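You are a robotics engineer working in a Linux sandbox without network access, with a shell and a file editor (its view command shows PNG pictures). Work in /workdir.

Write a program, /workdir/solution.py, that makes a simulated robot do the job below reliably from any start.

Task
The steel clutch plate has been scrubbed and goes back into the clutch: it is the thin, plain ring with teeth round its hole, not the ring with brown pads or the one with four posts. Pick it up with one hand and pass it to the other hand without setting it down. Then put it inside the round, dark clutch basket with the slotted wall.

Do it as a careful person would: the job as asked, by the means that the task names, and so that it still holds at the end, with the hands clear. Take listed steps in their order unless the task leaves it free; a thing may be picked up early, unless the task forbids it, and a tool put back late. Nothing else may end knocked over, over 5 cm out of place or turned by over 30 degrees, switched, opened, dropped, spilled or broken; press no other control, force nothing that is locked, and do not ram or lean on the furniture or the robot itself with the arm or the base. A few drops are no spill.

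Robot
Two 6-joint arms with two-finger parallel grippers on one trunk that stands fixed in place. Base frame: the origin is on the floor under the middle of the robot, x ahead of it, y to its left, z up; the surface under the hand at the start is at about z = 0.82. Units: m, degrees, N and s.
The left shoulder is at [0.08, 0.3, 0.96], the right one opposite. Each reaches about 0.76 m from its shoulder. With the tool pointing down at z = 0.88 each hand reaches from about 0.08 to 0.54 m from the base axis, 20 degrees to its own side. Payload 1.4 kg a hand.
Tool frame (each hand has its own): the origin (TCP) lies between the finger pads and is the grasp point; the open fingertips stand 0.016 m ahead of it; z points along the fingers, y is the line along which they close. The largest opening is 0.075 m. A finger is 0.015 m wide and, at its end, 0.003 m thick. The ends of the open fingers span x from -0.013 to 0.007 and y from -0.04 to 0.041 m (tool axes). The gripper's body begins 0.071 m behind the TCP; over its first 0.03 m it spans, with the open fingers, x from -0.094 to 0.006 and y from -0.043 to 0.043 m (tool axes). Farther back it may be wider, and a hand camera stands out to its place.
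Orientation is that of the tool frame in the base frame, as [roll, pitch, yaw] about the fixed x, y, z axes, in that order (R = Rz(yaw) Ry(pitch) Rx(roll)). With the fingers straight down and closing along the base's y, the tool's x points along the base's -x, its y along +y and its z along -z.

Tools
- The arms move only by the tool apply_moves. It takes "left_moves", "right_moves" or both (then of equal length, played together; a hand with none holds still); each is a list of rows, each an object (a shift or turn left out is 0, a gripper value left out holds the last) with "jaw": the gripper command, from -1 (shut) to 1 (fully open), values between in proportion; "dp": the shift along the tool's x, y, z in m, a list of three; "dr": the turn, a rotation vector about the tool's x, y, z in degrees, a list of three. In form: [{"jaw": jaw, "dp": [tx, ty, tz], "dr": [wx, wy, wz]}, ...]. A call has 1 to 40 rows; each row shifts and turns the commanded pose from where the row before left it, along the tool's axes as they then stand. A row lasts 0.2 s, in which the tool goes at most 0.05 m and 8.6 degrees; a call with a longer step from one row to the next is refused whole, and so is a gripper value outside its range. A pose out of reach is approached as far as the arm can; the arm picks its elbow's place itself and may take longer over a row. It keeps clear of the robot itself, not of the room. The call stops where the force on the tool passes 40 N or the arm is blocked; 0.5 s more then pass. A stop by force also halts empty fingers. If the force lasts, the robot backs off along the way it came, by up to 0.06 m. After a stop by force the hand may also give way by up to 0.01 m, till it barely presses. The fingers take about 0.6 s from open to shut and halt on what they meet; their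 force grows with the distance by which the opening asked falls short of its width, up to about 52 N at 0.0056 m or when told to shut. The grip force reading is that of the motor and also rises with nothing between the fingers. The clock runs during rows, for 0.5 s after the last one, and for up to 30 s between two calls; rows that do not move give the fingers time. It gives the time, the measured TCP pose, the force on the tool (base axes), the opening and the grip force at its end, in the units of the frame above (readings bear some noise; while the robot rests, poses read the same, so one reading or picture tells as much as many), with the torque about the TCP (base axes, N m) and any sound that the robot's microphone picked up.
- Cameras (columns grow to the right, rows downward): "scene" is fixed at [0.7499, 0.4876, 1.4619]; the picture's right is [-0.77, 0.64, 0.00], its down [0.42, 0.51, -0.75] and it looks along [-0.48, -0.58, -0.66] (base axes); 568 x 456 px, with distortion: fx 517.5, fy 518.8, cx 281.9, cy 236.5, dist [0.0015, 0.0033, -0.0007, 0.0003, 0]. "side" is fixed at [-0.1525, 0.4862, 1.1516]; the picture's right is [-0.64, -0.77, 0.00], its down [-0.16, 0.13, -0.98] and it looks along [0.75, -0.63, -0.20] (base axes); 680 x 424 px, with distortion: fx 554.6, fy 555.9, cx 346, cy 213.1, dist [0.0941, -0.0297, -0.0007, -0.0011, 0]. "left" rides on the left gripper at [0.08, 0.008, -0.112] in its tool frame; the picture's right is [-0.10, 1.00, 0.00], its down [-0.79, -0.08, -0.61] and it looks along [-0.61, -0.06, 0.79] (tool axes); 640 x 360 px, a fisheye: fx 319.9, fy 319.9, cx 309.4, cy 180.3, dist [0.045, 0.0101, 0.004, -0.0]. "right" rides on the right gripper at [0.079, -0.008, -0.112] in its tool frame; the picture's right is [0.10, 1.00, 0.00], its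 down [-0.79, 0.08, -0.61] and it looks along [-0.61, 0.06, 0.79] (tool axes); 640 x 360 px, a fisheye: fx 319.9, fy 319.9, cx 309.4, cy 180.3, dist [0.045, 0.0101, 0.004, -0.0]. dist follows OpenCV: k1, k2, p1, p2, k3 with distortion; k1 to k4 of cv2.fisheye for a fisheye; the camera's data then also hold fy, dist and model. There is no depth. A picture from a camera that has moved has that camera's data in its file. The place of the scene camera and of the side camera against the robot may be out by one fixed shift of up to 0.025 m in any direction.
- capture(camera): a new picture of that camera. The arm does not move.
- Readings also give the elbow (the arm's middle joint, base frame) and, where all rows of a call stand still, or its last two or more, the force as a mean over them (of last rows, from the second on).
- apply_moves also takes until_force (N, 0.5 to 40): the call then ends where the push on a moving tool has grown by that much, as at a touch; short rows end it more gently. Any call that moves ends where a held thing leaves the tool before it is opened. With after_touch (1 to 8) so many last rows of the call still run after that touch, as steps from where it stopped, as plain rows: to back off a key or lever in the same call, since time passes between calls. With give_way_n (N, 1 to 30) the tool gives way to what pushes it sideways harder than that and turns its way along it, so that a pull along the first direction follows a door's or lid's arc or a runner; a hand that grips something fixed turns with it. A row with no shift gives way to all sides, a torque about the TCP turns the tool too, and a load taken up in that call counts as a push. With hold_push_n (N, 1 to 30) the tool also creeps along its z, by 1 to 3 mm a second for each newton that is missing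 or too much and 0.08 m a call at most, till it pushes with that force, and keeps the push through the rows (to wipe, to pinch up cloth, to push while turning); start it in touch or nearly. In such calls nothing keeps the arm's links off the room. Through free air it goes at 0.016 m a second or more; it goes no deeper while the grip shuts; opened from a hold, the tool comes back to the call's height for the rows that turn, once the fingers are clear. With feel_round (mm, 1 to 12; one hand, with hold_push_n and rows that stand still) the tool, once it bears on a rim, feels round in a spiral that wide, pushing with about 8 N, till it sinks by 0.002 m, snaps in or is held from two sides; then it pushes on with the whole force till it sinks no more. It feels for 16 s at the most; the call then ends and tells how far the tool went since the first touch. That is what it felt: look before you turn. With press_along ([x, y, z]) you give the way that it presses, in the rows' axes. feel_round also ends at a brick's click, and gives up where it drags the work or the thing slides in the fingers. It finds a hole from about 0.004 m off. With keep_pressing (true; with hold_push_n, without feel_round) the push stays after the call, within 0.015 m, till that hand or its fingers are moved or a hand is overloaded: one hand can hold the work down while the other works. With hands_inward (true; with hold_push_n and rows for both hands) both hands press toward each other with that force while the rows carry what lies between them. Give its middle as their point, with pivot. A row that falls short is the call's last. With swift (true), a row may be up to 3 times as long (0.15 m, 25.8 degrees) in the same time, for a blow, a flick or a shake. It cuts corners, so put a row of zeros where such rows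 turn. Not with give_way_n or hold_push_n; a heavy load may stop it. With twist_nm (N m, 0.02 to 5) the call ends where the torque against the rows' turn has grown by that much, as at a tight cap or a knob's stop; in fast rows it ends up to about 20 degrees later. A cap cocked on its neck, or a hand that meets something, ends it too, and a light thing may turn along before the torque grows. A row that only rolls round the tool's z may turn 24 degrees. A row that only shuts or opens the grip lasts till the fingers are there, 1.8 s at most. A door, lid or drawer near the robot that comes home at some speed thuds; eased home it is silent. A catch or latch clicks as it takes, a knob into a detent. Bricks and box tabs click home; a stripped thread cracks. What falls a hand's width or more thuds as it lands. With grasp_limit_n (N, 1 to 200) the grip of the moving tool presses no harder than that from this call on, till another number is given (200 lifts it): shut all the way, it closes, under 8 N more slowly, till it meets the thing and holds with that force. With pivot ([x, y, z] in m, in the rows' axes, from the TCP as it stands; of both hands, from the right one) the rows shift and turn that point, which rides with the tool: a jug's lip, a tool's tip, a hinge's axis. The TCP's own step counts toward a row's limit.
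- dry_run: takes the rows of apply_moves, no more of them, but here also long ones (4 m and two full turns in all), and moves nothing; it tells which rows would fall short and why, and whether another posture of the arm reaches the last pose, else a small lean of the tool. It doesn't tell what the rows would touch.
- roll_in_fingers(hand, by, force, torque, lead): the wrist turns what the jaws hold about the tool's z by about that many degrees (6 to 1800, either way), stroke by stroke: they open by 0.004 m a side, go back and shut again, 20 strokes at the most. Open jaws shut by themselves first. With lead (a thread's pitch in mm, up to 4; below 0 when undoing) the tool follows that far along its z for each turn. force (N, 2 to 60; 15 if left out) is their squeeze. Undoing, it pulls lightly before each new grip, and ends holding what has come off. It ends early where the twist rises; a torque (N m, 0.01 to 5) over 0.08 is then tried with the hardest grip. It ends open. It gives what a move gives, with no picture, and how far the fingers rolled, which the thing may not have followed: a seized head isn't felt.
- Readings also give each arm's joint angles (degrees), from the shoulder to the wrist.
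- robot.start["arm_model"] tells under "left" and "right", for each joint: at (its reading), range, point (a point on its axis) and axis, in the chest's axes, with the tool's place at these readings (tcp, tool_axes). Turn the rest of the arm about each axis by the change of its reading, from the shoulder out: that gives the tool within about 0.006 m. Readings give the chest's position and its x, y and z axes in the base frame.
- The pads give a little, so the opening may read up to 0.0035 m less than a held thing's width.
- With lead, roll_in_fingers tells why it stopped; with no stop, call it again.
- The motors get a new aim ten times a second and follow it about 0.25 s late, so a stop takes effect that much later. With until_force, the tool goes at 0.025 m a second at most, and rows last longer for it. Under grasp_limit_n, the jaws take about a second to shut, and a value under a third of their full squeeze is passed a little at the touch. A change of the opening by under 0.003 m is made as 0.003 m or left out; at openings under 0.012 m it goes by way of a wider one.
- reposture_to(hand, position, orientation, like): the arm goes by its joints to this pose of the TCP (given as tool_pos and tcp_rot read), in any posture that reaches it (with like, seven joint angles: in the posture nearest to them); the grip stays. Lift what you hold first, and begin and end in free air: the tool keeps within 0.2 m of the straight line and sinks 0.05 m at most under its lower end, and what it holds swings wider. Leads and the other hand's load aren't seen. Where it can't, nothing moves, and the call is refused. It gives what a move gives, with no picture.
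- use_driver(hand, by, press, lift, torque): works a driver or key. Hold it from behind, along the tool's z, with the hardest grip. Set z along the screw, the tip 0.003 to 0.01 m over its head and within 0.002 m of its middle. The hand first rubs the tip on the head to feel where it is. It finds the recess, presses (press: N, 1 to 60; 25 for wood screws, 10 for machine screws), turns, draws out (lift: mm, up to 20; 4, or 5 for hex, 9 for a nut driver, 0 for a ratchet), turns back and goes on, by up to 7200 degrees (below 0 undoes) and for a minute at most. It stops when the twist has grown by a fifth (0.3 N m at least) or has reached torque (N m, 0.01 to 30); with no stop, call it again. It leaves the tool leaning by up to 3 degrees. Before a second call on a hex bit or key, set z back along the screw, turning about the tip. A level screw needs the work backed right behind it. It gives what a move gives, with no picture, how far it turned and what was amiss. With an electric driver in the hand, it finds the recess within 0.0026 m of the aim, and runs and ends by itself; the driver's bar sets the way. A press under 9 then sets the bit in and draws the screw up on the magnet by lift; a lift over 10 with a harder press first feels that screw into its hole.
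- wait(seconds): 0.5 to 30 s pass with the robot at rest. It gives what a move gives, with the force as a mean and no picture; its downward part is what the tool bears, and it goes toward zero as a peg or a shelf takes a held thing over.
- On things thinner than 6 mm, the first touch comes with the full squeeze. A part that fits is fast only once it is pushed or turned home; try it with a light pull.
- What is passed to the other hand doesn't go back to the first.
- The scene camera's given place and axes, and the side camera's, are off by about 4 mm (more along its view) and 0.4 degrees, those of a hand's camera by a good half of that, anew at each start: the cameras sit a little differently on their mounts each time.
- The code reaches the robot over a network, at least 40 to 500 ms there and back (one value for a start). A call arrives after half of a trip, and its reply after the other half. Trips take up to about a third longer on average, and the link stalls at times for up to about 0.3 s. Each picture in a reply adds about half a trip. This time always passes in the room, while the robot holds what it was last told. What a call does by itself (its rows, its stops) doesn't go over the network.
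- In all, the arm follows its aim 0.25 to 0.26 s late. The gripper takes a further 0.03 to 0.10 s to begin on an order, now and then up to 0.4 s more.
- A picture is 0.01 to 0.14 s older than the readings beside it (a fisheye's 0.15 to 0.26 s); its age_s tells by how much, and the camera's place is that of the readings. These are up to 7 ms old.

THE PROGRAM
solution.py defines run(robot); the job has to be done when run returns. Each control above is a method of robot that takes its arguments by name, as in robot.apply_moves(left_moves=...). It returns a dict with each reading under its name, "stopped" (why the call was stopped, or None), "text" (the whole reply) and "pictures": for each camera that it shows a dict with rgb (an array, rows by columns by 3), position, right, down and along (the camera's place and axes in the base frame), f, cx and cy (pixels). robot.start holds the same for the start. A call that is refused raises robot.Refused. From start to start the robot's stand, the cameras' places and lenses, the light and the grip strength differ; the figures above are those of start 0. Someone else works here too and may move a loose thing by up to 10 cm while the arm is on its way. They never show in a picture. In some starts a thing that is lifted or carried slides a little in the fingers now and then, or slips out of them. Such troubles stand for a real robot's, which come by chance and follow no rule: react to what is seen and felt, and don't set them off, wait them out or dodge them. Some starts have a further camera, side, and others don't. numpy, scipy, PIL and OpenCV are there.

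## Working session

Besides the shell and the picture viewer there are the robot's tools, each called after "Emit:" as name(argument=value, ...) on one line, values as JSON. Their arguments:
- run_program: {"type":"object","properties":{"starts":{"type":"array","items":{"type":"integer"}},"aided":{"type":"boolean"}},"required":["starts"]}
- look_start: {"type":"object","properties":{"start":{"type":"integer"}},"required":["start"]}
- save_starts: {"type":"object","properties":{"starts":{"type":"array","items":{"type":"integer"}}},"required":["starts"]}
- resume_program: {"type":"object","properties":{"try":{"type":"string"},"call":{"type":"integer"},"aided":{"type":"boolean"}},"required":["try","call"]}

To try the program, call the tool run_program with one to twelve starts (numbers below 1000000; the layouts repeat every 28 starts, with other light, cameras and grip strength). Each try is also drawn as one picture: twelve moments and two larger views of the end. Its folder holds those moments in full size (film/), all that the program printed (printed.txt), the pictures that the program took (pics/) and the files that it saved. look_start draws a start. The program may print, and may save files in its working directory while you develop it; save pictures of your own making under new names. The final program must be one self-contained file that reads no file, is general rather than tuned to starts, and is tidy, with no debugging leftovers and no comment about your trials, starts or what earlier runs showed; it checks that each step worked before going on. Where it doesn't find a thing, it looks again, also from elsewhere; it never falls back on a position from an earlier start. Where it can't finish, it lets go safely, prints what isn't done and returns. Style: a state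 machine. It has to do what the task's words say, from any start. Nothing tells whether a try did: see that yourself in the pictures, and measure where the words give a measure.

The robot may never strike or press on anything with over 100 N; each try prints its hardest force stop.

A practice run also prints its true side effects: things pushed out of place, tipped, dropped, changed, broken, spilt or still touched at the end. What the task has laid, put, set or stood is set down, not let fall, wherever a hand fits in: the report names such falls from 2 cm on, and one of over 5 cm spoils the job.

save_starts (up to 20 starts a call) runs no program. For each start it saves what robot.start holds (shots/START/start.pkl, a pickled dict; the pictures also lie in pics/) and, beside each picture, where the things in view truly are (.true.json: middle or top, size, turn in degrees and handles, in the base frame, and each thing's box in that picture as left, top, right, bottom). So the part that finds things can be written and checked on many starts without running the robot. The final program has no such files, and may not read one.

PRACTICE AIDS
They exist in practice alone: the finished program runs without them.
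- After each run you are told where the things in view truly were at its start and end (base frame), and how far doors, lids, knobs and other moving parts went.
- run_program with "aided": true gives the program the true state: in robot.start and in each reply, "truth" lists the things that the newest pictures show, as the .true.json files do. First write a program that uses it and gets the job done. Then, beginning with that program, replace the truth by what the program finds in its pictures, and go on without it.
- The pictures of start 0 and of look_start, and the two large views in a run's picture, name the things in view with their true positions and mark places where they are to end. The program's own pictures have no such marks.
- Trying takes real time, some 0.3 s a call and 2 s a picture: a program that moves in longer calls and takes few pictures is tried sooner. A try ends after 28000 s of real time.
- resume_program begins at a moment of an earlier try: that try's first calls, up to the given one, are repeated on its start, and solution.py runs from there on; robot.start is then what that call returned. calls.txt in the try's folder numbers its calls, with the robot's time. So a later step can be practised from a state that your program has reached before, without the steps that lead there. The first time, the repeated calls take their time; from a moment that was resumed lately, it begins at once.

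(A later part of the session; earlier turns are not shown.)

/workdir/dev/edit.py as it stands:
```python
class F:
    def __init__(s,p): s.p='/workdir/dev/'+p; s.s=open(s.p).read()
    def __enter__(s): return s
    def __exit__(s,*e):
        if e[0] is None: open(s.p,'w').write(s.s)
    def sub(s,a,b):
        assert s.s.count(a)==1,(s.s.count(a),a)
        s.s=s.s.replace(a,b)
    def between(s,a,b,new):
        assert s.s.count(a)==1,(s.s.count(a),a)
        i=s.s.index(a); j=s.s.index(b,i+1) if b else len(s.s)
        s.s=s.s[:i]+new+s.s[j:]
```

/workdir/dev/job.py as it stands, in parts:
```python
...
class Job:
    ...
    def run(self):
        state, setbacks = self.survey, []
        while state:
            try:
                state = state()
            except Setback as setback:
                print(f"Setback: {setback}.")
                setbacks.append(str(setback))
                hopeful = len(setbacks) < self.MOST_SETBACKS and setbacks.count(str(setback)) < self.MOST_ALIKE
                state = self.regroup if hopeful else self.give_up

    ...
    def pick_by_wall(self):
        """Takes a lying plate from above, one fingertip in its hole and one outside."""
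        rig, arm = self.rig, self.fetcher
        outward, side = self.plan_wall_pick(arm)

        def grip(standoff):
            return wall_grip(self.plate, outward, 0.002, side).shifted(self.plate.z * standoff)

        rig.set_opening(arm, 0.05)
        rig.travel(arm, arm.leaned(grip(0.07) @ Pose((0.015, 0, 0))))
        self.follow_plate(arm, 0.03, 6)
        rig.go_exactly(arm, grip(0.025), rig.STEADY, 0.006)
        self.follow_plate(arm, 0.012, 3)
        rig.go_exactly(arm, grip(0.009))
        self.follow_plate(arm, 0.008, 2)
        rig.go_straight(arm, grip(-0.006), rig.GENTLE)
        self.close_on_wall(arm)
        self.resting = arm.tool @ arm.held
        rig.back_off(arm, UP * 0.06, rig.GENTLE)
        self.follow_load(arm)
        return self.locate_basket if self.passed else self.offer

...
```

```bash
cd /workdir/dev; cat vis.py shapes.py
```

```text
from contextlib import suppress
from itertools import product

import cv2
import numpy as np
from scipy.ndimage import uniform_filter1d
from scipy.spatial.transform import Rotation

# ---------------------------------------------------------------- geometry

UP = np.array([0.0, 0.0, 1.0])


def unit(v):
    v = np.asarray(v, float)
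    return v / (np.linalg.norm(v, axis=-1, keepdims=True) + 1e-12)


def turn(axis, degrees):
    return Rotation.from_rotvec(unit(axis) * np.radians(degrees)).as_matrix()


def rotvec(R):
    return Rotation.from_matrix(R).as_rotvec()


def heading(degrees):
    a = np.radians(degrees)
    return np.stack([np.cos(a), np.sin(a), np.zeros_like(a)], -1)


def axes_from(z, y):
    """The right-handed axes whose z is given and whose y is nearest to y."""
    z = unit(z)
    y = unit(np.asarray(y, float) - z * np.dot(y, z))
    return np.column_stack([np.cross(y, z), y, z])


def angle_between(a, b):
    return np.degrees(np.arccos(np.clip(np.dot(unit(a), unit(b)), -1, 1)))


class Pose:
    def __init__(self, p=(0, 0, 0), R=np.eye(3)):
        self.p = np.array(p, float)
        self.R = np.array(R, float)

    x = property(lambda self: self.R[:, 0])
    y = property(lambda self: self.R[:, 1])
    z = property(lambda self: self.R[:, 2])

    def __matmul__(self, other):
        return Pose(self.p + self.R @ other.p, self.R @ other.R)

    def __call__(self, points):
        return np.asarray(points, float) @ self.R.T + self.p

    def inv(self):
        return Pose(-self.R.T @ self.p, self.R.T)

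    def shifted(self, d):
        return Pose(self.p + d, self.R)

    def toward(self, other, share):
        step = Rotation.from_rotvec(rotvec(self.R.T @ other.R) * share).as_matrix()
        return Pose(self.p + (other.p - self.p) * share, self.R @ step)

    def gap(self, other):
        """Distance (m) and angle (degrees) to another pose."""
        return (np.linalg.norm(other.p - self.p),
                np.degrees(np.linalg.norm(rotvec(self.R.T @ other.R))))


# ---------------------------------------------------------------- pictures

WIDE, NARROW = (4.0, 2.5, 1.5, 1.0, 0.8), (1.2, 1.0, 0.8)


def sample(image, uv):
    flat = np.asarray(uv, np.float32).reshape(-1, uv.shape[-2], 2)
    out = cv2.remap(image, flat, None, cv2.INTER_LINEAR)
    return out.reshape(uv.shape[:-1] + image.shape[2:])


class View:
    """One picture with its camera, prepared for matching edges."""

    def __init__(self, picture):
        self.data = picture
        self.fixed = picture.get("model") != "fisheye"
        self.eye = np.array(picture["position"], float)
        self.axes = np.array([picture[k] for k in ("right", "down", "along")], float)
        level = np.log(picture["rgb"].astype(np.float32) + 20)
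        red, green, blue = cv2.split(level)
        colour = cv2.merge([(red + green + blue) / 3, red - green, 0.7 * (green - blue)])
        self.colour = cv2.GaussianBlur(colour, (0, 0), 0.7)
        self.slope_u = cv2.Sobel(self.colour, cv2.CV_32F, 1, 0) / 8
        self.slope_v = cv2.Sobel(self.colour, cv2.CV_32F, 0, 1) / 8
        steep = np.sqrt((self.slope_u ** 2 + self.slope_v ** 2).sum(2))
        self.grain = max(0.008, float(np.percentile(steep, 35)))
        self.free = np.zeros(steep.shape, np.float32)
        self.free[3:-3, 3:-3] = 1
        self.screen = None

    def project(self, points):
        cam = (points - self.eye) @ self.axes.T
        k = self.data.get("dist", np.zeros(5))
        if self.data.get("model") == "fisheye":
            r = np.hypot(cam[..., 0], cam[..., 1]) + 1e-12
            t = np.minimum(np.arctan2(r, cam[..., 2]), 1.7)
            t2 = t * t
            s = t * (1 + t2 * (k[0] + t2 * (k[1] + t2 * (k[2] + t2 * k[3])))) / r
            u, v = cam[..., 0] * s, cam[..., 1] * s
        else:
            depth = np.maximum(cam[..., 2], 1e-3)
            a, b = cam[..., 0] / depth, cam[..., 1] / depth
            r2 = np.minimum(a * a + b * b, 1.0)
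            s = 1 + r2 * (k[0] + r2 * (k[1] + r2 * k[4]))
            u = a * s + 2 * k[2] * a * b + k[3] * (r2 + 2 * a * a)
            v = b * s + 2 * k[3] * a * b + k[2] * (r2 + 2 * b * b)
        fy = self.data.get("fy", self.data["f"])
        uv = np.stack([u * self.data["f"] + self.data["cx"], v * fy + self.data["cy"]], -1)
        return np.clip(uv, -2000, 3000)

    def hide(self, points, margin=3):
        """Leaves the convex outline of these points out of all matching."""
        outline = cv2.convexHull(np.round(self.project(points)).astype(np.int32))
        cv2.fillConvexPoly(self.free, outline, 0)
        cv2.polylines(self.free, [outline], True, 0, 2 * margin)

    def shows(self, uv):
        return sample(self.free, uv) > 0.99

    def edge_strength(self, uv, normal):
        """How clearly (0 to 1) an edge with this normal passes at uv, and its plain slope."""
        du, dv = sample(self.slope_u, uv), sample(self.slope_v, uv)
        nu, nv = normal[..., :1], normal[..., 1:]
        across = ((du * nu + dv * nv) ** 2).sum(-1)
        along = ((du * nv - dv * nu) ** 2).sum(-1)
        clear = np.maximum(across - 3 * along, 0) / (across + along + (2.5 * self.grain) ** 2)
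        return clear * self.shows(uv), across


def ring_kernel(radius, cell, width):
    n = int((radius + 3 * width) / cell) + 1
    y, x = np.mgrid[-n:n + 1, -n:n + 1] * cell
    weight = np.exp(-0.5 * ((np.hypot(x, y) - radius) / width) ** 2)
    weight /= weight.sum()
    twice = 2 * np.arctan2(y, x)
    return [(weight * f(twice)).astype(np.float32) for f in (np.cos, np.sin)]


def ring_votes(view, plane, half, rings, cell):
    """For each point of a plane, how well edges in the picture circle it."""
    reach = max(radius for radius, _ in rings) + 0.004
    pad = int(reach / cell) + 1
    nx, ny = (int(h / cell) + pad for h in half)
    y, x = np.mgrid[-ny:ny + 1, -nx:nx + 1] * cell
    uv = view.project(plane(np.stack([x, y, np.zeros_like(x)], -1)))
    du, dv = sample(view.slope_u, uv), sample(view.slope_v, uv)
    by_y, by_x = np.gradient(uv.astype(np.float32), axis=(0, 1))
    gx = du * by_x[..., :1] + dv * by_x[..., 1:]
    gy = du * by_y[..., :1] + dv * by_y[..., 1:]
    xx, yy, xy = (gx * gx).sum(-1), (gy * gy).sum(-1), (gx * gy).sum(-1)
    steep = (du * du + dv * dv).sum(-1)
    gain = view.shows(uv) * steep / (steep + (2.5 * view.grain) ** 2) / (xx + yy + 1e-12)
    parts = [(gain * part).astype(np.float32) for part in (xx - yy, 2 * xy)]
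    votes = 0
    for radius, weight in rings:
        for part, kernel in zip(parts, ring_kernel(radius, cell, cell)):
            votes = votes + weight * cv2.filter2D(part, -1, kernel)
    inner = (slice(pad, -pad), slice(pad, -pad))
    return votes[inner], x[inner], y[inner]


def ring_candidates(view, shape, guess, half, heights, count, cell=0.002):
    """The likeliest places of a round shape, within half of a guess and at these heights over it."""
    found = []
    for height in heights:
        votes = 0
        for level, rings in shape.RINGS:
            layer, x, y = ring_votes(view, guess.shifted(guess.z * (height + level)), half, rings, cell)
            votes = votes + layer
        peaks = np.argwhere(votes == cv2.dilate(votes, np.ones((7, 7), np.uint8)))
        for row, col in sorted(peaks, key=lambda rc: -votes[rc[0], rc[1]])[:count]:
            found.append((votes[row, col], guess((x[row, col], y[row, col], height))))
    kept = []
    for _, place in sorted(found, key=lambda item: -item[0]):
        ray = unit(place - view.eye)
        alike = sum(np.linalg.norm(np.cross(ray, other - place)) < 0.008 for other in kept)
        if alike < 2:
            kept.append(place)
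    return [Pose(place, guess.R) for place in kept[:count]]


def edge_points(view, shape, pose):
    """The shape's edges that the picture can show: points, pixels and normals in the picture."""
    points, tangents = shape.edges(pose.inv()(view.eye))
    points, tangents = pose(points), tangents @ pose.R.T
    uv = view.project(points)
    run = unit(view.project(points + 1e-4 * tangents) - uv)
    keep = view.shows(uv)
    if view.screen is not None and shape is not Plate:
        keep &= ~Plate.covers(view.screen, points, view.eye)
    return points[keep], uv[keep], np.stack([run[:, 1], -run[:, 0]], -1)[keep], keep.mean()


def fit_edges(view, shape, pose, lean, widths=WIDE):
    """Draws a pose onto the picture's edges; lean (degrees) is how far its axis may be off."""
    first = pose
    stiffness = np.diag([0.03 ** -2] * 3 + [np.radians(lean) ** -2] * 2 + [0.1 ** -2])
    for width in widths:
        points, uv, normal, _ = edge_points(view, shape, pose)
        if len(points) < 20:
            break
        offsets = np.arange(-3 * width - 1, 3 * width + 1.1, 0.33)
        clear, slope = view.edge_strength(uv[:, None] + offsets[:, None] * normal[:, None], normal[:, None])
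        crest = (slope >= np.roll(slope, 1, 1)) & (slope > np.roll(slope, -1, 1))
        crest[:, [0, -1]] = False
        clear = clear * crest * np.sqrt(slope / (slope.max(1, keepdims=True) + 1e-12))
        moves = list(np.eye(3)) + [np.cross(axis, points - pose.p) for axis in pose.R.T]
        J = np.stack([((view.project(points + 1e-5 * m) - uv) * normal).sum(1) / 1e-5 for m in moves], 1)
        drift = np.r_[pose.p - first.p, pose.R.T @ np.cross(first.z, pose.z)]
        step = np.zeros(6)
        for _ in range(8):
            pull = clear * np.exp(-0.5 * ((offsets - (J @ step)[:, None]) / width) ** 2)
            total = pull.sum(1)
            weight = 0.2 * total / (total + 0.15) / width ** 2
            aim = pull @ offsets / (total + 1e-9)
            step = np.linalg.solve(J.T @ (J * weight[:, None]) + stiffness,
                                   J.T @ (weight * aim) - stiffness @ drift)
        pose = Pose(pose.p + step[:3], pose.R @ Rotation.from_rotvec(step[3:]).as_matrix())
    return pose


def edge_support(view, shape, pose, slack=0.7):
    """The share of the shape's shown edges that the picture bears out, and the share shown."""
    points, uv, normal, shown = edge_points(view, shape, pose)
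    if len(points) < 20:
        return 0.0, 0.0
    offsets = np.arange(-slack, slack + 0.1, 0.7)
    clear, _ = view.edge_strength(uv[:, None] + offsets[:, None] * normal[:, None], normal[:, None])
    return float(clear.max(1).mean()), float(shown)


def evidence(view, shape, pose, slack=0.7):
    """How much more of all the shape's edges the picture bears out than it would by chance."""
    support, shown = edge_support(view, shape, pose, slack)
    return (support - 0.3) * shown


def circle(radius, level, degrees):
    out = heading(np.asarray(degrees, float))
    return out * radius + UP * level, np.cross(UP, out)


def joined(pieces):
    return tuple(np.concatenate(part) for part in zip(*pieces))
from vis import *


# ---------------------------------------------------------------- the things

class Plate:
    """The steel plate: a flat ring with teeth round its hole. Origin in its middle, z its axis."""
    RADIUS, TOOTH_TIP, TOOTH_ROOT, TEETH, THICKNESS = 0.054, 0.0242, 0.0275, 21, 0.002
    WALL_MIDDLE = (RADIUS + TOOTH_TIP) / 2
    RINGS = [(0.0, [(RADIUS, 1.0), (0.026, 0.5)])]
    HOLE, FACE = (0.006, 0.011, 0.016), (0.037, 0.042, 0.047)

    @classmethod
    def edges(cls, eye):
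        points, tangents = circle(cls.RADIUS, 0.0, np.arange(0, 360, 2.5))
        facing = ((eye - points)[:, :2] * points[:, :2]).sum(1) > 0
        points[:, 2] = np.sign(eye[2]) * np.where(facing, -0.5, 0.5) * cls.THICKNESS
        return points, tangents

    @classmethod
    def outline(cls, pose):
        return pose(circle(cls.RADIUS, 0.0, np.arange(0, 360, 10))[0])

    @classmethod
    def covers(cls, pose, points, eye):
        """Which of the points the plate at this pose hides from the eye."""
        points, eye = pose.inv()(points), pose.inv()(eye)
        share = points[:, 2] / (points[:, 2] - eye[2] + 1e-12)
        radius = np.linalg.norm((points + share[:, None] * (eye - points))[:, :2], axis=1)
        return (share > 0) & (radius < cls.RADIUS + 0.003) & (radius > cls.TOOTH_TIP - 0.0015)

    @classmethod
    def teeth(cls, view, pose, slack=0.002):
        """How clearly (0 to 1) the teeth show, within slack of this pose."""
        steps = np.linspace(-slack, slack, round(slack / 0.0005) + 1)
        return max(cls.ripple(view, pose @ Pose((x, y, 0))) for x in steps for y in steps)

    @classmethod
    def ripple(cls, view, pose):
        """How evenly the colour round the hole swings at the pitch of the teeth."""
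        per_tooth = 8
        degrees = np.arange(cls.TEETH * per_tooth) * 360 / (cls.TEETH * per_tooth)
        uv = view.project(pose(circle((cls.TOOTH_TIP + cls.TOOTH_ROOT) / 2, 0.0, degrees)[0]))
        colour = sample(view.colour, uv)
        swing = colour - uniform_filter1d(colour, per_tooth, axis=0, mode="wrap")
        wave = np.exp(1j * np.radians(degrees) * cls.TEETH)[:, None]
        span = 2 * per_tooth
        tuned = uniform_filter1d(swing * wave, span, axis=0, mode="wrap")
        power = uniform_filter1d((swing ** 2).sum(1), span, mode="wrap")
        shown = uniform_filter1d(view.shows(uv).astype(float), span, mode="wrap") > 0.99
        if shown.mean() < 0.2:
            return 0.0
        return float(np.abs((2 * (tuned ** 2).sum(1) / (power + view.grain ** 2))[shown].mean()))

    @staticmethod
    def clutter(view, pose, radii):
        """The share of these circles that shows edges: pads on the face do, and a boss in the hole."""
        uv = view.project(pose(np.concatenate([circle(r, 0.0, np.arange(0, 360, 3))[0] for r in radii])))
        steep = np.hypot(sample(view.slope_u, uv), sample(view.slope_v, uv)).max(1)
        shown = view.shows(uv)
        return float((steep[shown] > 4 * view.grain).sum() / (shown.sum() + 1))


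class Basket:
    """The clutch basket: a toothed base with a slotted wall. Origin under its middle, a slot on x."""
    INNER, OUTER, BORE = 0.0567, 0.0624, 0.0112
    FLOOR, BOSS, HEIGHT, SLOTS, SLOT_ANGLE = 0.0055, 0.008, 0.040, 8, 13.5
    RINGS = [(FLOOR, [(BORE, 0.7), (0.064, 0.6)]), (HEIGHT, [(0.060, 1.0)])]
    SPINS = (0, 11, 22, 34)

    @classmethod
    def edges(cls, eye):
        pitch = 360 / cls.SLOTS
        slots = np.arange(cls.SLOTS)[:, None] * pitch
        walls = (slots + np.linspace(cls.SLOT_ANGLE / 2 + 2, pitch - cls.SLOT_ANGLE / 2 - 2, 9)).ravel()
        sides = (slots + np.array([-0.5, 0.5]) * cls.SLOT_ANGLE).ravel()
        pieces = [circle(cls.INNER, cls.HEIGHT, walls), circle(cls.OUTER, cls.HEIGHT, walls),
                  circle(cls.INNER, cls.FLOOR, walls[::2]), circle(cls.BORE, cls.BOSS, np.arange(0, 360, 12))]
        for level in np.linspace(cls.FLOOR + 0.004, cls.HEIGHT - 0.003, 6):
            for radius in (cls.INNER, cls.OUTER):
                pieces.append((circle(radius, level, sides)[0], np.tile(UP, (len(sides), 1))))
        points, tangents = joined(pieces)
        seen = ~cls.behind_wall(points, eye)
        return points[seen], tangents[seen]

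    @classmethod
    def behind_wall(cls, points, eye):
        way = points[:, None] + unit(eye - points)[:, None] * np.arange(0.001, 0.1, 0.0015)[:, None]
        radius = np.hypot(way[..., 0], way[..., 1])
        pitch = 360 / cls.SLOTS
        bearing = np.degrees(np.arctan2(way[..., 1], way[..., 0]))
        from_slot = np.abs((bearing + pitch / 2) % pitch - pitch / 2)
        return ((radius > cls.INNER + 0.0002) & (radius < cls.OUTER - 0.0002)
                & (way[..., 2] < cls.HEIGHT) & (from_slot > cls.SLOT_ANGLE / 2 + 0.2)).any(1)


class Box:
    """The carton under the plate. Origin in the middle of its top, x across its narrow side."""
    HALF = np.array([0.020, 0.065, 0.055])

    @classmethod
    def edges(cls, eye):
        middle = -UP * cls.HALF[2]
        pieces = []
        for run in range(3):
            a, b = (run + 1) % 3, (run + 2) % 3
            steps = np.arange(-cls.HALF[run] + 0.002, cls.HALF[run] - 0.001, 0.004)
            for side_a, side_b in ((-1, -1), (-1, 1), (1, -1), (1, 1)):
                if side_a * (eye - middle)[a] > cls.HALF[a] or side_b * (eye - middle)[b] > cls.HALF[b]:
                    points = np.zeros((len(steps), 3))
                    points[:, run], points[:, a], points[:, b] = steps, side_a * cls.HALF[a], side_b * cls.HALF[b]
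                    pieces.append((points + middle, np.tile(np.eye(3)[run], (len(steps), 1))))
        return joined(pieces)


class Stack:
    """The carton with the plate on it, as one shape with the carton's origin."""

    def __init__(self, box, plate):
        self.plate = box.inv() @ plate

    def edges(self, eye):
        points, tangents = Box.edges(eye)
        seen = ~Plate.covers(self.plate, points, eye)
        ring, run = Plate.edges(self.plate.inv()(eye))
        return joined([(points[seen], tangents[seen]), (self.plate(ring[::2]), run[::2] @ self.plate.R.T)])


FINGER = np.array([(0.006, -0.001, 0.015), (0.006, 0.003, 0.015), (-0.004, -0.001, 0.015),
                   (0.006, 0.022, -0.052), (0.006, 0.025, -0.065), (0.006, -0.001, -0.065),
                   (-0.075, -0.001, -0.062), (-0.075, 0.025, -0.065)])
RAIL = np.array([(x, y, z) for x in (-0.03, 0.006) for y in (-0.046, 0.046) for z in (-0.060, -0.100)])


def hide_gripper(view, tool, opening, margin=3):
    for side in (-1, 1):
        view.hide(tool((FINGER + (0, opening / 2, 0)) * (1, side, 1)), margin)
    view.hide(tool(RAIL), margin)


# ---------------------------------------------------------------- finding them

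def plate_fits(view, guess, half, heights, lean, count):
    """The rings of the plate's size near a guess, each rated by how well its rim and teeth show."""
    fits = [fit_edges(view, Plate, guess, lean, NARROW)]
    fits += [fit_edges(view, Plate, start, lean)
             for start in [guess] + ring_candidates(view, Plate, guess, half, heights, count)]
    for pose in fits:
        support, shown = edge_support(view, Plate, pose)
        if support > 0.45 and shown > 0.4:
            yield support + Plate.ripple(view, pose), pose


def find_plate(view, guesses, half, heights, lean, count, least_teeth):
    """The plate's pose, told from the other rings by its teeth, plain face and bare hole; or None."""
    fits = (fit for guess in guesses for fit in plate_fits(view, guess, half, heights, lean, count))
    return best_over(0.65, [(merit - Plate.clutter(view, pose, Plate.HOLE), pose) for merit, pose in fits
                            if Plate.teeth(view, pose) >= least_teeth
                            and Plate.clutter(view, pose, Plate.FACE) < 0.25])


def find_plate_again(view, pose, spread, lean):
    """The plate's pose where it is known to within spread, or None."""
    return best_over(0.65, plate_fits(view, pose, (spread, spread), np.linspace(-0.7, 0.7, 5) * spread, lean, 4))


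def best_over(least, rated):
    """The best of some (merit, item) pairs if its merit is over least, else None."""
    return max([(least, None), *rated], key=lambda pair: pair[0])[1]


def find_basket(view, guess, half, heights, lean, count=3):
    """The basket's pose near a guess, or None."""
    starts = [guess]
    for start in ring_candidates(view, Basket, guess, half, heights, count):
        starts += [start @ Pose(R=turn(UP, spin)) for spin in Basket.SPINS]
    return best_fit(view, Basket, starts, lean, 0.55, 0.5)


def find_box(view, plate, lean):
    """The pose of the carton under the plate, or None."""
    view.screen = plate
    top = plate.shifted(-plate.z * Plate.THICKNESS / 2)
    starts = [top @ Pose(R=turn(UP, spin)) @ Pose((across, along, 0))
              for spin, across, along in product(range(0, 180, 5), (-0.01, 0, 0.01), np.linspace(-0.045, 0.045, 7))]
    starts.sort(key=lambda pose: -evidence(view, Box, pose, 4.0))
    return best_fit(view, Box, starts[:10], lean, 0.55, 0.3)


def plate_lies_in(view, basket):
    """Whether the plate's teeth show on the basket's floor."""
    return Plate.teeth(view, basket @ Pose(UP * (Basket.FLOOR + Plate.THICKNESS)), 0.004) > 0.35


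def best_fit(view, shape, starts, lean, least_support, least_shown):
    """The likeliest of the fits from these starts, or None if the picture does not bear it out."""
    best = max((fit_edges(view, shape, start, lean) for start in starts),
               key=lambda pose: evidence(view, shape, pose))
    support, shown = edge_support(view, shape, best)
    return best if support > least_support and shown > least_shown else None


def find_again(view, shape, pose, spread, lean, least_support, least_shown):
    """The pose of a shape that was known to within spread, or None; farther off it has to show more clearly."""
    near = np.linspace(-spread, spread, 2 * round(spread / 0.006) + 1)
    far = np.linspace(-0.049, 0.049, 15)
    starts = [pose]
    for shifts in (product(near, near, near), product(far, far, [0.0])):
        starts += sorted(map(pose.shifted, shifts), key=lambda start: -evidence(view, shape, start, 3.0))[:5]
    found = best_fit(view, shape, starts, lean, least_support, least_shown)
    if found is None or np.abs(found.p - pose.p).max() < spread + 0.002:
        return found
    return found if edge_support(view, shape, found)[0] > least_support + 0.14 else None
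```

```bash
cd /workdir/dev; cat rig.py; cat devhook.py
```

```text
from shapes import *


# ---------------------------------------------------------------- the robot

TABLE = 0.82
CLUTTER_TOP = TABLE + 0.065
FULL_OPENING = 0.075
FINGER_AHEAD = 0.016
HAND_BODY = np.array([*product(np.linspace(-0.09, 0.006, 7), np.linspace(-0.06, 0.06, 7), (-0.06, -0.10)),
                      *product(np.linspace(0.02, 0.10, 5), (-0.025, 0.0, 0.025), (-0.10,)),
                      *(np.array([-0.044, 0, z]) + 0.05 * heading(a) for a in range(0, 360, 30) for z in (-0.15, -0.22))])
GRIPPER_HULL = np.vstack([HAND_BODY, [(0.0, y, FINGER_AHEAD) for y in (-0.04, 0.04)]])


class Setback(Exception):
    """A step did not work; the state machine decides how to go on."""


class Arm:
    """One arm's kinematics, and what is known of its command and its errors."""
    PLAY = np.array([0.2, 0.5, 0.2, 0.2, 0.28, 0.22])

    def __init__(self, name, start):
        self.name = name
        model = start["arm_model"][name]
        self.moving = [i for i, axis in enumerate(model["axis"]) if np.any(axis)]
        chest = Pose(start["chest position"], np.array(start["chest axes"]).T)
        self.rest = np.array(model["at"])[self.moving]
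        self.low, self.high = np.array(model["range"])[self.moving].T
        self.axes = unit(np.array(model["axis"])[self.moving] @ chest.R.T)
        self.points = chest(np.array(model["point"])[self.moving])
        self.rest_tool = chest @ Pose(model["tcp"], np.array(model["tool_axes"]).T)
        self.shoulder = self.points[0]
        self.skew = np.eye(3)
        self.engaged = False
        self.held = None
        self.update(start)
        self.forget_command()

    def update(self, reply):
        self.read = Pose(reply[self.name + "_tool_pos"],
                         Rotation.from_euler("xyz", reply[self.name + "_tcp_rot"], degrees=True).as_matrix())
        self.opening = reply[self.name + "_width"]
        self.squeeze = reply[self.name + "_finger_force"]
        self.joints, _ = self.solve(self.tool, np.array(reply[self.name + "_joint angles"])[self.moving])

    def forget_command(self):
        self.command = self.aim = self.joints
        self.sense = np.zeros(6)

    @property
    def holds(self):
        return self.held is not None and self.opening > 0.0006

    @property
    def tool(self):
        """The tool's pose, put right for the skew that the hand's camera has shown."""
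        return Pose(self.read.p, self.skew @ self.read.R)

    def forward(self, joints):
        """The tool's pose as it would be read at these joint angles, and its Jacobian."""
        turns = Rotation.from_rotvec(self.axes * np.radians(joints - self.rest)[:, None]).as_matrix()
        link, points, axes = Pose(), [], []
        for point, axis, R in zip(self.points, self.axes, turns):
            points.append(link(point))
            axes.append(link.R @ axis)
            link = link @ Pose(point - R @ point, R)
        tool, axes = link @ self.rest_tool, np.array(axes)
        return tool, np.vstack([np.cross(axes, tool.p - np.array(points)).T, 0.2 * axes.T])

    def pose_at(self, joints):
        tool, _ = self.forward(joints)
        return Pose(tool.p, self.skew @ tool.R)

    def solve(self, pose, seed):
        """The joint angles for a pose, and how many degrees they keep from their ends."""
        joints = np.array(seed, float)
        for _ in range(40):
            tool, J = self.forward(joints)
            miss = np.r_[pose.p - tool.p, 0.2 * rotvec(self.skew.T @ pose.R @ tool.R.T)]
            if np.linalg.norm(miss) < 2e-5:
                return joints, min((joints - self.low).min(), (self.high - joints).min(), joints[2] - 22)
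            step = np.degrees(np.linalg.solve(J.T @ J + 1e-6 * np.eye(6), J.T @ miss))
            joints += step * min(1.0, 20 / np.abs(step).max())
        return joints, -90.0

    def posture(self, pose):
        """Like solve, from a handful of usual postures."""
        seeds = [np.array([10, 30, elbow, wrist, swing, roll])
                 for elbow, wrist, swing in ((80, 50, 90), (130, -55, 40)) for roll in (0, -80, 80)]
        best = self.solve(pose, self.joints)
        for seed in seeds:
            if best[1] < 0:
                best = max(best, self.solve(pose, seed), key=lambda solved: solved[1])
        return best

    def margin(self, poses):
        """The least margin of the joints over a run of poses."""
        joints, least = self.posture(poses[0])
        for pose in poses[1:]:
            if least > 0:
                joints, margin = self.solve(pose, joints)
                least = min(least, margin)
        return least

    def leaned(self, pose):
        """The pose with the fingers leaned away from the shoulder as far as the arm needs to reach it."""
        axis = np.cross(pose.p - self.shoulder, UP)
        poses = (Pose(pose.p, turn(axis, degrees) @ pose.R) for degrees in (0, 4, 8, 12, 17, 24))
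        return next((leaning for leaning in poses if self.posture(leaning)[1] > 2), pose)

    def line(self, joints, goal, pace):
        """Joint angles along the straight way to a pose, or None where it leaves the arm's reach."""
        first = self.pose_at(joints)
        path = []
        for share in eased(*first.gap(goal), pace):
            joints, margin = self.solve(first.toward(goal, share), joints)
            if margin < 0.3:
                return None
            path.append(joints)
        return path

    def swing(self, joints, goal_joints, pace):
        """Joint angles along the way on which all joints turn evenly."""
        marks = [self.pose_at(joints + (goal_joints - joints) * share) for share in np.linspace(0, 1, 7)]
        length, degrees = 6 * np.max([a.gap(b) for a, b in zip(marks, marks[1:])], axis=0)
        return [joints + (goal_joints - joints) * share for share in eased(length, degrees, pace)]

    def rows(self, first, path):
        """Rows for a path from these joint angles, each joint led by the play that friction leaves in it."""
        lead = self.command - first
        self.aim, before = first, self.forward(self.command)[0]
        rows = []
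        for joints in path:
            sense = np.clip(self.sense + (joints - self.aim) / 0.12, -1, 1)
            lead = lead + (sense - self.sense) * self.PLAY
            self.aim, self.sense = joints, sense
            self.command = np.clip(joints + lead, self.low + 0.2, self.high - 0.2)
            after = self.forward(self.command)[0]
            step = before.inv() @ after
            parts = int(max(np.divide(Pose().gap(step), (0.048, 8.4)))) + 1
            for k in range(parts):
                part = Pose().toward(step, k / parts).inv() @ Pose().toward(step, (k + 1) / parts)
                rows.append({"dp": part.p.tolist(), "dr": np.degrees(rotvec(part.R)).tolist()})
            before = after
        return rows

    def hull(self, tool):
        if self.held is None:
            return tool(GRIPPER_HULL)
        return np.vstack([tool(GRIPPER_HULL), Plate.outline(tool @ self.held)])


def eased(length, degrees, pace):
    """Shares of a way, one a row, that start and end gently; pace is in m a row."""
    count = int(1.5 * max(length / pace, degrees / (200 * pace))) + 2
    t = np.arange(1, count + 1) / count
    return t * t * (3 - 2 * t)


class Rig:
    """Both arms and the cameras."""
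    BRISK, STEADY, GENTLE = 0.035, 0.022, 0.008

    def __init__(self, robot):
        self.robot = robot
        self.left, self.right = Arm("left", robot.start), Arm("right", robot.start)
        self.box = None

    def play(self, arm, rows):
        for first in range(0, len(rows), 40):
            try:
                reply = self.robot.apply_moves(**{arm.name + "_moves": rows[first:first + 40]})
            except self.robot.Refused as refusal:
                arm.forget_command()
                raise Setback(f"the {arm.name} arm refused a move: {refusal}")
            self.left.update(reply)
            self.right.update(reply)
            if reply["stopped"]:
                arm.forget_command()
                raise Setback(reply["stopped"])

    def play_path(self, arm, first, path):
        """Plays a path of joint angles and checks that the tool has got to its end."""
        self.play(arm, arm.rows(first, path))
        distance, degrees = arm.tool.gap(arm.pose_at(path[-1]))
        if distance > 0.035 or degrees > 12:
            raise Setback(f"the {arm.name} arm fell short of its pose")

    def set_opening(self, arm, opening, rows=2):
        arm.held = None
        self.play(arm, [{"jaw": 2 * opening / FULL_OPENING - 1}] * rows)

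    def go_straight(self, arm, goal, pace=STEADY, touching=False):
        """Goes along a line. In touch with something it goes on from its last aim, so no push builds up."""
        first = arm.aim if touching else arm.joints
        path = arm.line(first, goal, pace)
        if path is None:
            raise Setback(f"the {arm.name} arm cannot reach its next pose")
        arm.engaged = True
        self.play_path(arm, first, path)

    def go_exactly(self, arm, goal, pace=GENTLE, within=0.0018):
        for _ in range(3):
            self.go_straight(arm, goal, pace)
            distance, degrees = arm.tool.gap(goal)
            if distance > 0.013:
                raise Setback(f"something is in the {arm.name} hand's way")
            if distance < within and degrees < 1.2:
                break

    def back_off(self, arm, way, pace=STEADY):
        """Goes this way, or as much of it as the arm reaches."""
        for share in (1.0, 0.8, 0.6, 0.4):
            goal = arm.leaned(arm.pose_at(arm.aim).shifted(way * share))
            if arm.line(arm.aim, goal, pace) is not None:
                self.go_straight(arm, goal, pace, touching=True)
                break
        arm.engaged = False

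    def headroom(self, arm, tool):
        """How far the gripper and its load stay above what stands on the table."""
        points = arm.hull(tool)
        tops = np.full(len(points), CLUTTER_TOP)
        if self.box is None:
            tops[:] = TABLE + 0.13
        else:
            near = (np.abs(self.box.inv()(points)[:, :2]) < np.array([Plate.RADIUS, Box.HALF[1]]) + 0.035).all(1)
            tops[near] = max(CLUTTER_TOP, self.box.p[2] + 0.015)
        return (points[:, 2] - tops).min()

    def travel(self, arm, goal):
        """Goes to a pose over the things on the table, rising first and sinking last as needed."""
        pace = self.BRISK if arm.held is None else self.STEADY
        lifts = (0.03, 0.06, 0.09, 0.13)
        starts = [arm.tool] + [arm.leaned(arm.tool.shifted(UP * lift)) for lift in lifts]
        ends = [goal] + [arm.leaned(goal.shifted(UP * lift)) for lift in lifts]
        best_room, best_path = -0.02, None
        for start, end in sorted(product(starts, ends), key=lambda pair: pair[0].p[2] + pair[1].p[2]):
            if best_room >= 0 or min(self.headroom(arm, start), self.headroom(arm, end)) <= best_room:
                continue
            up = [arm.joints] if start is starts[0] else arm.line(arm.joints, start, pace)
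            joints, margin = arm.posture(end)
            down = [] if end is goal else arm.line(joints, goal, pace)
            if margin > 0.3 and up is not None and down is not None:
                across = arm.swing(up[-1], joints, pace)
                room = min(self.headroom(arm, arm.pose_at(joints)) for joints in across)
                if room > best_room:
                    best_room, best_path = room, up + across + down
        if best_path is None:
            raise Setback(f"the {arm.name} arm has no free way to its next pose")
        arm.engaged = False
        self.play_path(arm, arm.joints, best_path)

    def picture(self, camera):
        return self.robot.capture(camera=camera)["pictures"][camera]

    def scene_view(self):
        return View(self.picture("scene"))

    def hand_view(self, arm):
        """A new picture from a hand at rest, with its gripper and its load left out."""
        self.play(arm, [{"dp": [0, 0, 0]}])
        picture = dict(self.picture(arm.name))
        picture["position"] = arm.read.p + arm.skew @ (picture["position"] - arm.read.p)
        for key in ("right", "down", "along"):
            picture[key] = arm.skew @ picture[key]
        view = View(picture)
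        hide_gripper(view, arm.tool, arm.opening)
        if arm.held is not None:
            view.screen = arm.tool @ arm.held
        return view

    def level(self, arm, pose):
        """Learns the hand's skew from a thing that stands level; gives the thing's pose put right."""
        fix = Rotation.from_rotvec(np.cross(pose.z, UP)).as_matrix()
        if np.degrees(np.linalg.norm(rotvec(fix @ arm.skew))) > 11:
            return pose
        arm.skew = fix @ arm.skew
        return Pose(arm.read.p + fix @ (pose.p - arm.read.p), fix @ pose.R)


# ================= DEV HOOKS
import pickle, time, traceback
np.set_printoptions(precision=4, suppress=True, linewidth=170)
LOG = {'views': [], 'moves': [], 'fits': []}
def _wrap(name):
    f = globals()[name]
    def g(view, *a, **k):
        r = f(view, *a, **k)
        shape = {'find_plate': Plate, 'find_plate_again': Plate, 'find_box': Box}.get(name) or a[0]
        i = getattr(view, 'idx', -1)
        if isinstance(shape, Stack): shape.__name__ = 'Stack'; LOG['stack'] = (shape.plate.p, shape.plate.R)
        LOG['fits'].append((i, name, shape.__name__, None if r is None else (r.p, r.R), None if view.screen is None else (view.screen.p, view.screen.R),
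                            [(x.p, x.R) if isinstance(x, Pose) else [(y.p, y.R) for y in x] if isinstance(x, list) else getattr(x, '__name__', x) for x in a], k))
        if r is None: print(f'  v{i} {shape.__name__} NONE')
        else:
            arm = getattr(view, 'arm', None); ex = ''
            if shape is Plate: ex = f'teeth {Plate.teeth(view, r):.2f} clut {Plate.clutter(view, r, Plate.HOLE):.2f} {Plate.clutter(view, r, Plate.FACE):.2f}'
            if shape is Plate and arm is not None:
                l = arm.tool.inv() @ r; ex += f' intool {(l.p*1000).round(1)} n {l.z.round(2)}'
            if shape is Basket and view.screen is not None:
                l = r.inv() @ view.screen; ex = f'plate-in-basket {((view.screen.p-r.p)*1000).round(1)} tilt {angle_between(l.z, UP):.1f}'
            print(f'  v{i} {shape.__name__} {(r.p*1000).round(1)} lean {angle_between(r.z, UP):.1f} sup {np.round(edge_support(view, shape, r), 2)} {ex}')
        return r
    globals()[name] = g
for _n in ('find_plate', 'find_plate_again', 'best_fit'): _wrap(_n)
_pli = plate_lies_in
def plate_lies_in(view, basket):
    print(f'  v{view.idx} teeth-in-basket', round(Plate.teeth(view, basket @ Pose((0, 0, 0.0075)), .004), 2))
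    return _pli(view, basket)
_vinit = View.__init__
def _vi(self, picture):
    _vinit(self, picture); self.idx = len(LOG['views']); LOG['views'].append({'pic': picture})
View.__init__ = _vi
_hv = Rig.hand_view
def _hv2(self, arm, *a, **k):
    v = _hv(self, arm, *a, **k); v.arm = arm
    LOG['views'][v.idx].update(hand=arm.name, tool=(arm.tool.p, arm.tool.R), opening=arm.opening, skew=arm.skew, joints=arm.joints, free=v.free > .5)
    return v
Rig.hand_view = _hv2
class _Spy:
    def __init__(s, r): s.r = r; s.n = 0; s.start = r.start; s.Refused = r.Refused
    def capture(s, **k): s.n += 1; return s.r.capture(**k)
    def wait(s, **k): s.n += 1; return s.r.wait(**k)
    def apply_moves(s, **k):
        s.n += 1; r = s.r.apply_moves(**k); s.last = r
        if r['stopped'] or 'out of reach' in r['text']: print('  STOP', r['stopped'], [l for l in r['text'].split('\n') if 'reach' in l])
        extra = [l for l in r['text'].split('\n') if not l.startswith(('left_', 'right_', 'time_s', 'chest', 'left joints', 'right joints'))]
        extra = [e for e in extra if 'out of reach' not in e and not e.startswith('stopped')]
        if extra: print('  TEXT', [e[:160] for e in extra])
        return r
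_play = Rig.play
def _play2(self, arm, rows, **o):
    q0, s0 = arm.joints.copy(), arm.sense.copy()
    try: return _play(self, arm, rows, **o)
    finally:
        r = getattr(self.robot, 'last', None)
        if r is not None and not (len(rows) == 1 and rows[0] == {'dp': [0, 0, 0]}):
            LOG['moves'].append((arm.name, q0, arm.joints.copy(), arm.command.copy(), arm.sense.copy(), r['time_s']))
            g = getattr(arm, 'goal', None); e = '' if g is None or 'jaw' in rows[0] else f'err {((arm.tool.p-g.p)*1000).round(1)} {arm.tool.gap(g)[1]:.1f}'
            tr = ''
            print(f"#{self.robot.n} t{r['time_s']} {arm.name[0]} n{len(rows)} {(arm.tool.p*1000).round(0)} {e} F{np.round(r[arm.name+'_contact_force'])} w{arm.opening} g{r[arm.name+'_finger_force']}" + (' JAW' if 'jaw' in rows[0] else ''))
Rig.play = _play2
for _n in ('go_straight', 'travel'):
    def _mk(f):
        def g(self, arm, goal, *a, **k):
            arm.goal = goal; return f(self, arm, goal, *a, **k)
        return g
    setattr(Rig, _n, _mk(getattr(Rig, _n)))
import functools
for _n, _f in list(vars(Job).items()):
    if callable(_f) and _n in STATES:
        def _mk2(f, n):
            @functools.wraps(f)
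            def g(self, *a, **k):
                print('==', n); return f(self, *a, **k)
            return g
        setattr(Job, _n, _mk2(_f, _n))
_run = run
def run(robot):
    import sys, io
    real = sys.stdout; buf = io.StringIO(); sys.stdout = buf
    try: _run(_Spy(robot))
    except Exception: traceback.print_exc(file=buf)
    finally:
        sys.stdout = real; open('trace.txt', 'w').write(buf.getvalue()); pickle.dump(LOG, open('log.pkl', 'wb'))
        L = buf.getvalue().split('\n')
        print(' '.join(l[3:] if l.startswith('==') else '[' + l.strip()[:150] + ']' for l in L if l and not l.startswith(('#', '  v'))))
```

```bash
cd /workdir; ls; ls runs | tail -30; cat dev/exp_base.py dev/exp_slip.py; ls runs/$(ls runs | tail -1) | head -20
```

```text
crop.py
dev
pics
runs
shots
solution.py
start0
summ.py
017_start5
017_start8
018_start18
018_start19
018_start20
018_start21
018_start22
018_start23
019_start18
019_start21
019_start22
019_start23
020_start0
020_start1
020_start2
020_start3
020_start4
020_start6
020_start7
020_start9
021_start0
021_start1
021_start10
021_start12
021_start13
021_start3
021_start4
021_start6
021_start7
021_start9

# ================= EXPERIMENT BASE
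_IDS={(0.75, 0.488, 1.462): 0, (0.242, -0.444, 1.58): 1, (0.797, -0.493, 1.464): 2, (-0.172, 0.745, 1.578): 3, (0.651, -0.39, 1.623): 4, (0.721, 0.573, 1.433): 5, (-0.217, 0.646, 1.642): 6, (0.665, -0.608, 1.399): 7, (0.3, 0.464, 1.626): 8, (0.454, 0.505, 1.562): 9, (0.647, 0.586, 1.438): 10, (0.687, 0.579, 1.448): 11, (0.496, 0.422, 1.617): 12, (0.783, 0.814, 1.674): 13, (0.442, 0.625, 1.475): 14, (0.747, 0.549, 1.384): 15, (0.608, 0.579, 1.467): 16, (0.547, 0.529, 1.564): 17, (0.674, -0.349, 1.614): 18, (0.729, 0.536, 1.458): 19, (0.214, 0.726, 1.854): 20, (0.115, -0.385, 1.585): 21, (0.832, -0.819, 1.645): 22, (0.616, 0.7, 1.869): 23, (-0.314, 0.645, 1.536): 24, (0.67, 0.534, 1.496): 25, (0.213, -0.419, 1.635): 26, (0.629, 0.723, 1.848): 27}
def start_id(robot):
    p=np.array(robot.start['pictures']['scene']['position'])
    return min(_IDS.items(),key=lambda kv:np.linalg.norm(p-kv[0]))[1]
CUR={'state':None,'done':False}
for _n in STATES:
    def _mk3(f,n):
        @functools.wraps(f)
        def g(self,*a,**k):
            CUR['state']=n; CUR['job']=self; CUR['k']=0; return f(self,*a,**k)
        return g
    setattr(Job,_n,_mk3(getattr(Job,_n),_n))
def slip_in(table):
    """table: start -> (state, hand, nth long move, share)"""
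    p0=Rig.play
    def play(self,arm,rows,**o):
        sc=table.get(start_id(self.robot))
        if sc and not CUR['done'] and CUR['state']==sc[0] and arm.name==sc[1] and arm.held is not None and 'jaw' not in rows[0] and len(rows)>3:
            CUR['k']+=1
            if CUR['k']==sc[2]:
                CUR['done']=True
                n=max(1,int(len(rows)*sc[3])); p0(self,arm,rows[:n])
                p0(self,arm,[{'jaw':2*(arm.opening+.02)/.075-1}]*3+([{'dp':[0,0,-.03]}]*2 if arm.opening<.01 else [])+[{'jaw':-1}]*3)
                arm.forget_command(); raise Setback('TEST slip')
        return p0(self,arm,rows,**o)
    Rig.play=play
slip_in({3:("lower","right",1,.5),6:("lower","right",1,.6),**{s:("locate_basket","right",1,.3) for s in (0,1,4,7,9,10,12,13)}})
calls.txt
film
film.png
log.pkl
pics
printed.txt
solution.py
trace.txt
```

```bash
cd /workdir; for d in runs/020_* runs/021_*; do echo "$d: $(grep -E '^==|^Setback|^Done|^Not' $d/trace.txt | sed 's/^== //; s/Setback: /!/' | cut -c1-45 | tr '\n' ' ' | sed 's/.*TEST slip/TS/' | sed 's/regroup locate_plate//g' | cut -c1-700)"; done
```

```text
runs/020_start0: TS.  pick_by_wall locate_basket !stopped in row 10 (right hand): the held thi  pick_by_wall locate_basket !stopped in row 15 (right hand): the held thi regroup finish Done: the plate was passed from hand to hand  
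runs/020_start1: TS.  pick_by_wall locate_basket lower release verify finish Done: the plate was passed from hand to hand  
runs/020_start2: TS.  pick_by_wall locate_basket lower release verify finish Done: the plate was passed from hand to hand  
runs/020_start3: TS.  !the plate is nowhere to be seen.  !the plate is nowhere to be seen.  !the plate is nowhere to be seen.  !the plate is nowhere to be seen. give_up Not done: the plate has not been put in the b 
runs/020_start4: TS.  pick_by_wall locate_basket lower release verify finish Done: the plate was passed from hand to hand  
runs/020_start6: TS.  !the plate is nowhere to be seen.  !the plate is nowhere to be seen.  !the plate is nowhere to be seen.  !the plate is nowhere to be seen. give_up Not done: the plate has not been put in the b 
runs/020_start7: TS.  pick_by_wall locate_basket lower !stopped in row 37 (right hand): the held thi regroup finish Done: the plate was passed from hand to hand  
runs/020_start9: TS.  pick_by_wall locate_basket lower !stopped in row 6 (right hand): the held thin  pick_by_wall !something is in the right hand's way.  pick_by_wall locate_basket lower release verify finish Done: the plate was passed from hand to hand  
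runs/021_start0: TS.  pick_by_wall !stopped in row 4 (right hand): the held thin  pick_by_wall locate_basket !stopped in row 5 (right hand): the held thin  pick_by_wall locate_basket !stopped in row 13 (right hand): the held thi  pick_by_wall locate_basket !stopped in row 25 (right hand): the held thi  pick_by_wall !the right hand did not close on the plate.  pick_by_wall !the right hand did not close on the plate.  pick_by_wall !the right hand did not close on the plate.  pick_by_wall !something is in the right hand's way.  pick_by_wall !something is in the right hand's way.  pick_by_wall !something is in the right hand's way.  pick_by_wall !stopped in row 8 (right hand): the held thin give_up Not done: the
runs/021_start1: TS.  pick_by_wall !stopped in row 13 (right hand): the held thi  pick_by_wall !stopped in row 5 (right hand): the held thin  pick_by_wall !stopped in row 5 (right hand): the held thin  pick_by_wall !the right hand did not close on the plate.  pick_by_wall !the right arm cannot reach its next pose.  pick_by_wall locate_basket lower release verify finish Done: the plate was passed from hand to hand  
runs/021_start10: TS.  pick_by_wall !stopped in row 6 (right hand): the held thin  pick_by_wall locate_basket !stopped in row 34 (right hand): the held thi  pick_by_wall locate_basket lower release verify finish Done: the plate was passed from hand to hand  
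runs/021_start12: TS.  pick_by_wall !stopped in row 4 (right hand): the held thin  pick_by_wall locate_basket lower release verify finish Done: the plate was passed from hand to hand  
runs/021_start13: TS.  pick_by_wall locate_basket lower release verify finish Done: the plate was passed from hand to hand  
runs/021_start3: TS.  pick_by_wall locate_basket lower release verify finish Done: the plate was passed from hand to hand  
runs/021_start4: TS.  pick_by_wall locate_basket !stopped in row 37 (right hand): the held thi  pick_by_wall locate_basket lower release verify finish Done: the plate was passed from hand to hand  
runs/021_start6: TS.  !the plate is nowhere to be seen.  !the plate is nowhere to be seen.  !the plate is nowhere to be seen.  !the plate is nowhere to be seen. give_up Not done: the plate has not been put in the b 
runs/021_start7: TS.  pick_by_wall locate_basket lower release verify finish Done: the plate was passed from hand to hand  
runs/021_start9: TS.  pick_by_wall locate_basket !stopped in row 29 (right hand): the held thi  pick_by_wall !the right hand did not close on the plate. regroup finish Done: the plate was passed from hand to hand  
```

```bash
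cd /workdir/dev; cat > /tmp/e.py <<'EOF'
import sys; sys.path.insert(0,'/workdir/dev')
from edit import F
with F('job.py') as f:
    f.sub("return self.locate_basket if self.passed else self.offer","return self.lower if self.passed else self.offer")
with F('vis.py') as f:
    f.sub("from contextlib import suppress\n",'''"""Puts the steel clutch plate into the clutch basket by way of both hands.

One hand pinches the plate where it overhangs the carton that it lies on, and holds it out. The other
takes it by its wall and lowers it, tilted, to the basket's floor. Things are found by fitting their
edges in the pictures, and each step is checked before the next one begins.
"""
from contextlib import suppress
''')
EOF
python3 /tmp/e.py; cd ..; grep -n "TEST slip" -A 28 runs/021_start6/trace.txt | cut -c1-170; cat dev/show.py
```

```text
43:Setback: TEST slip.
44-== regroup
45-#42 t72.7 r n2 [ 473. -115.  938.]  F[ 0.  0. -1.] w0.0 g32.3 JAW
46-#43 t74.0 r n2 [ 473. -115.  938.]  F[ 1.  0. -1.] w0.0503 g0.1 JAW
47-#44 t75.2 l n2 [ 335.  302. 1010.]  F[ 2. -1.  1.] w0.05 g0.0 JAW
48-#45 t76.5 l n3 [ 339.  300. 1007.] err [-1.2 -0.2 -1.7] 0.5 F[-4.  2. -3.] w0.05 g0.1
49-#46 t79.8 r n13 [ 446. -157.  960.] err [ 0.8 -1.9  3.7] 1.0 F[-4. -1. -1.] w0.0503 g0.0
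50-  v10 Basket [ 481.2 -146.5  822.6] lean 1.1 sup [0.62 0.95] 
51-  v10 teeth-in-basket 0.11
52-== locate_plate
53-#49 t82.9 r n5 [ 404. -118.  954.] err [-0.3  0.6 -0.3] 0.4 F[6. 3. 2.] w0.0503 g0.2
54-  v11 Plate NONE
55-  v11 Plate NONE
56-  v12 Plate NONE
57-#53 t87.9 r n9 [ 384. -231. 1028.] err [1.3 0.1 0.3] 0.5 F[4. 1. 1.] w0.0503 g0.1
58-  v13 Plate NONE
59-  v14 Plate NONE
60-#57 t93.2 r n11 [ 262.  -96. 1028.] err [-2.9 -0.9  0.4] 0.7 F[4. 5. 4.] w0.0503 g0.0
61-  v15 Plate NONE
62-  v16 Plate NONE
63-#61 t99.6 r n17 [ 278. -381. 1029.] err [ 2.1 -2.4  1.2] 1.2 F[ 1.  1. -0.] w0.0503 g0.1
64-  v17 Plate NONE
65-  v18 Plate NONE
66-#65 t106.8 r n20 [ 422.  -87. 1012.] err [-3.4  2.5 -0.8] 0.6 F[-8. -5. -5.] w0.0503 g0.1
67-  v19 Plate NONE
68-  v20 Plate NONE
69-#69 t113.1 r n15 [ 197. -239. 1029.] err [ 1.3 -2.3  1.8] 0.5 F[1. 4. 3.] w0.0503 g0.1
70-  v21 Plate NONE
71-  v22 Plate NONE
import sys,glob
sys.path.insert(0,'/workdir')
from dbg import *
import importlib.util,subprocess,re
src=''.join(re.sub(r'^from \w+ import \*\n+','',open(f'/workdir/dev/{n}.py').read())+'\n' for n in ('vis','shapes','rig','job'))
exec(src)
def load(run):
    return pickle.load(open(folder(run)+'/log.pkl','rb'))
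def folder(run):
    run=str(run)
    if ':' in run: a,b=run.split(':'); return f'/workdir/runs/{int(a):03d}_start{b}'
    if run[0]=='s': return sorted(glob.glob(f'/workdir/runs/*_start{run[1:]}'))[-1]
    return glob.glob(f'/workdir/runs/{int(run):03d}_*')[0]
def getview(L,i):
    d=L['views'][i];v=View(d['pic'])
    if 'hand' in d: hide_gripper(v,Pose(*d['tool']),d['opening'])
    return v
def show(L,ids,cols=3,scale=1):
    ims=[]
    for i in ids:
        v=getview(L,i);items=[]
        for f in L['fits']:
            if f[0]==i:
                if f[4] is not None: v.screen=Pose(*f[4])
                if f[3] is not None: items.append((Stack(Pose(),Pose(*L['stack'])) if f[2]=='Stack' else globals()[f[2]],Pose(*f[3]),{'Stack':(255,255,0),'Plate':(0,255,0),'Box':(255,255,0),'Basket':(0,255,255)}[f[2]]))
        im=draw(v,items,scale=scale,edge_points=edge_points,mask=False);cv2.putText(im,str(i),(5,25),0,.8,(0,0,255),2);ims.append(im)
    sheet(ims,cols)
if __name__=='__main__':
    L=load(sys.argv[1]);ids=[int(x) for x in sys.argv[2].split(',')] if len(sys.argv)>2 and sys.argv[2]!='all' else [i for i,d in enumerate(L['views']) if 'hand' in d]
    show(L,ids,int(sys.argv[3]) if len(sys.argv)>3 else 3,float(sys.argv[4]) if len(sys.argv)>4 else 1)
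```

```bash
cd /workdir; python3 dev/show.py 21:6 10,11,12,13 2 1.2
```

```text
(no output)
```

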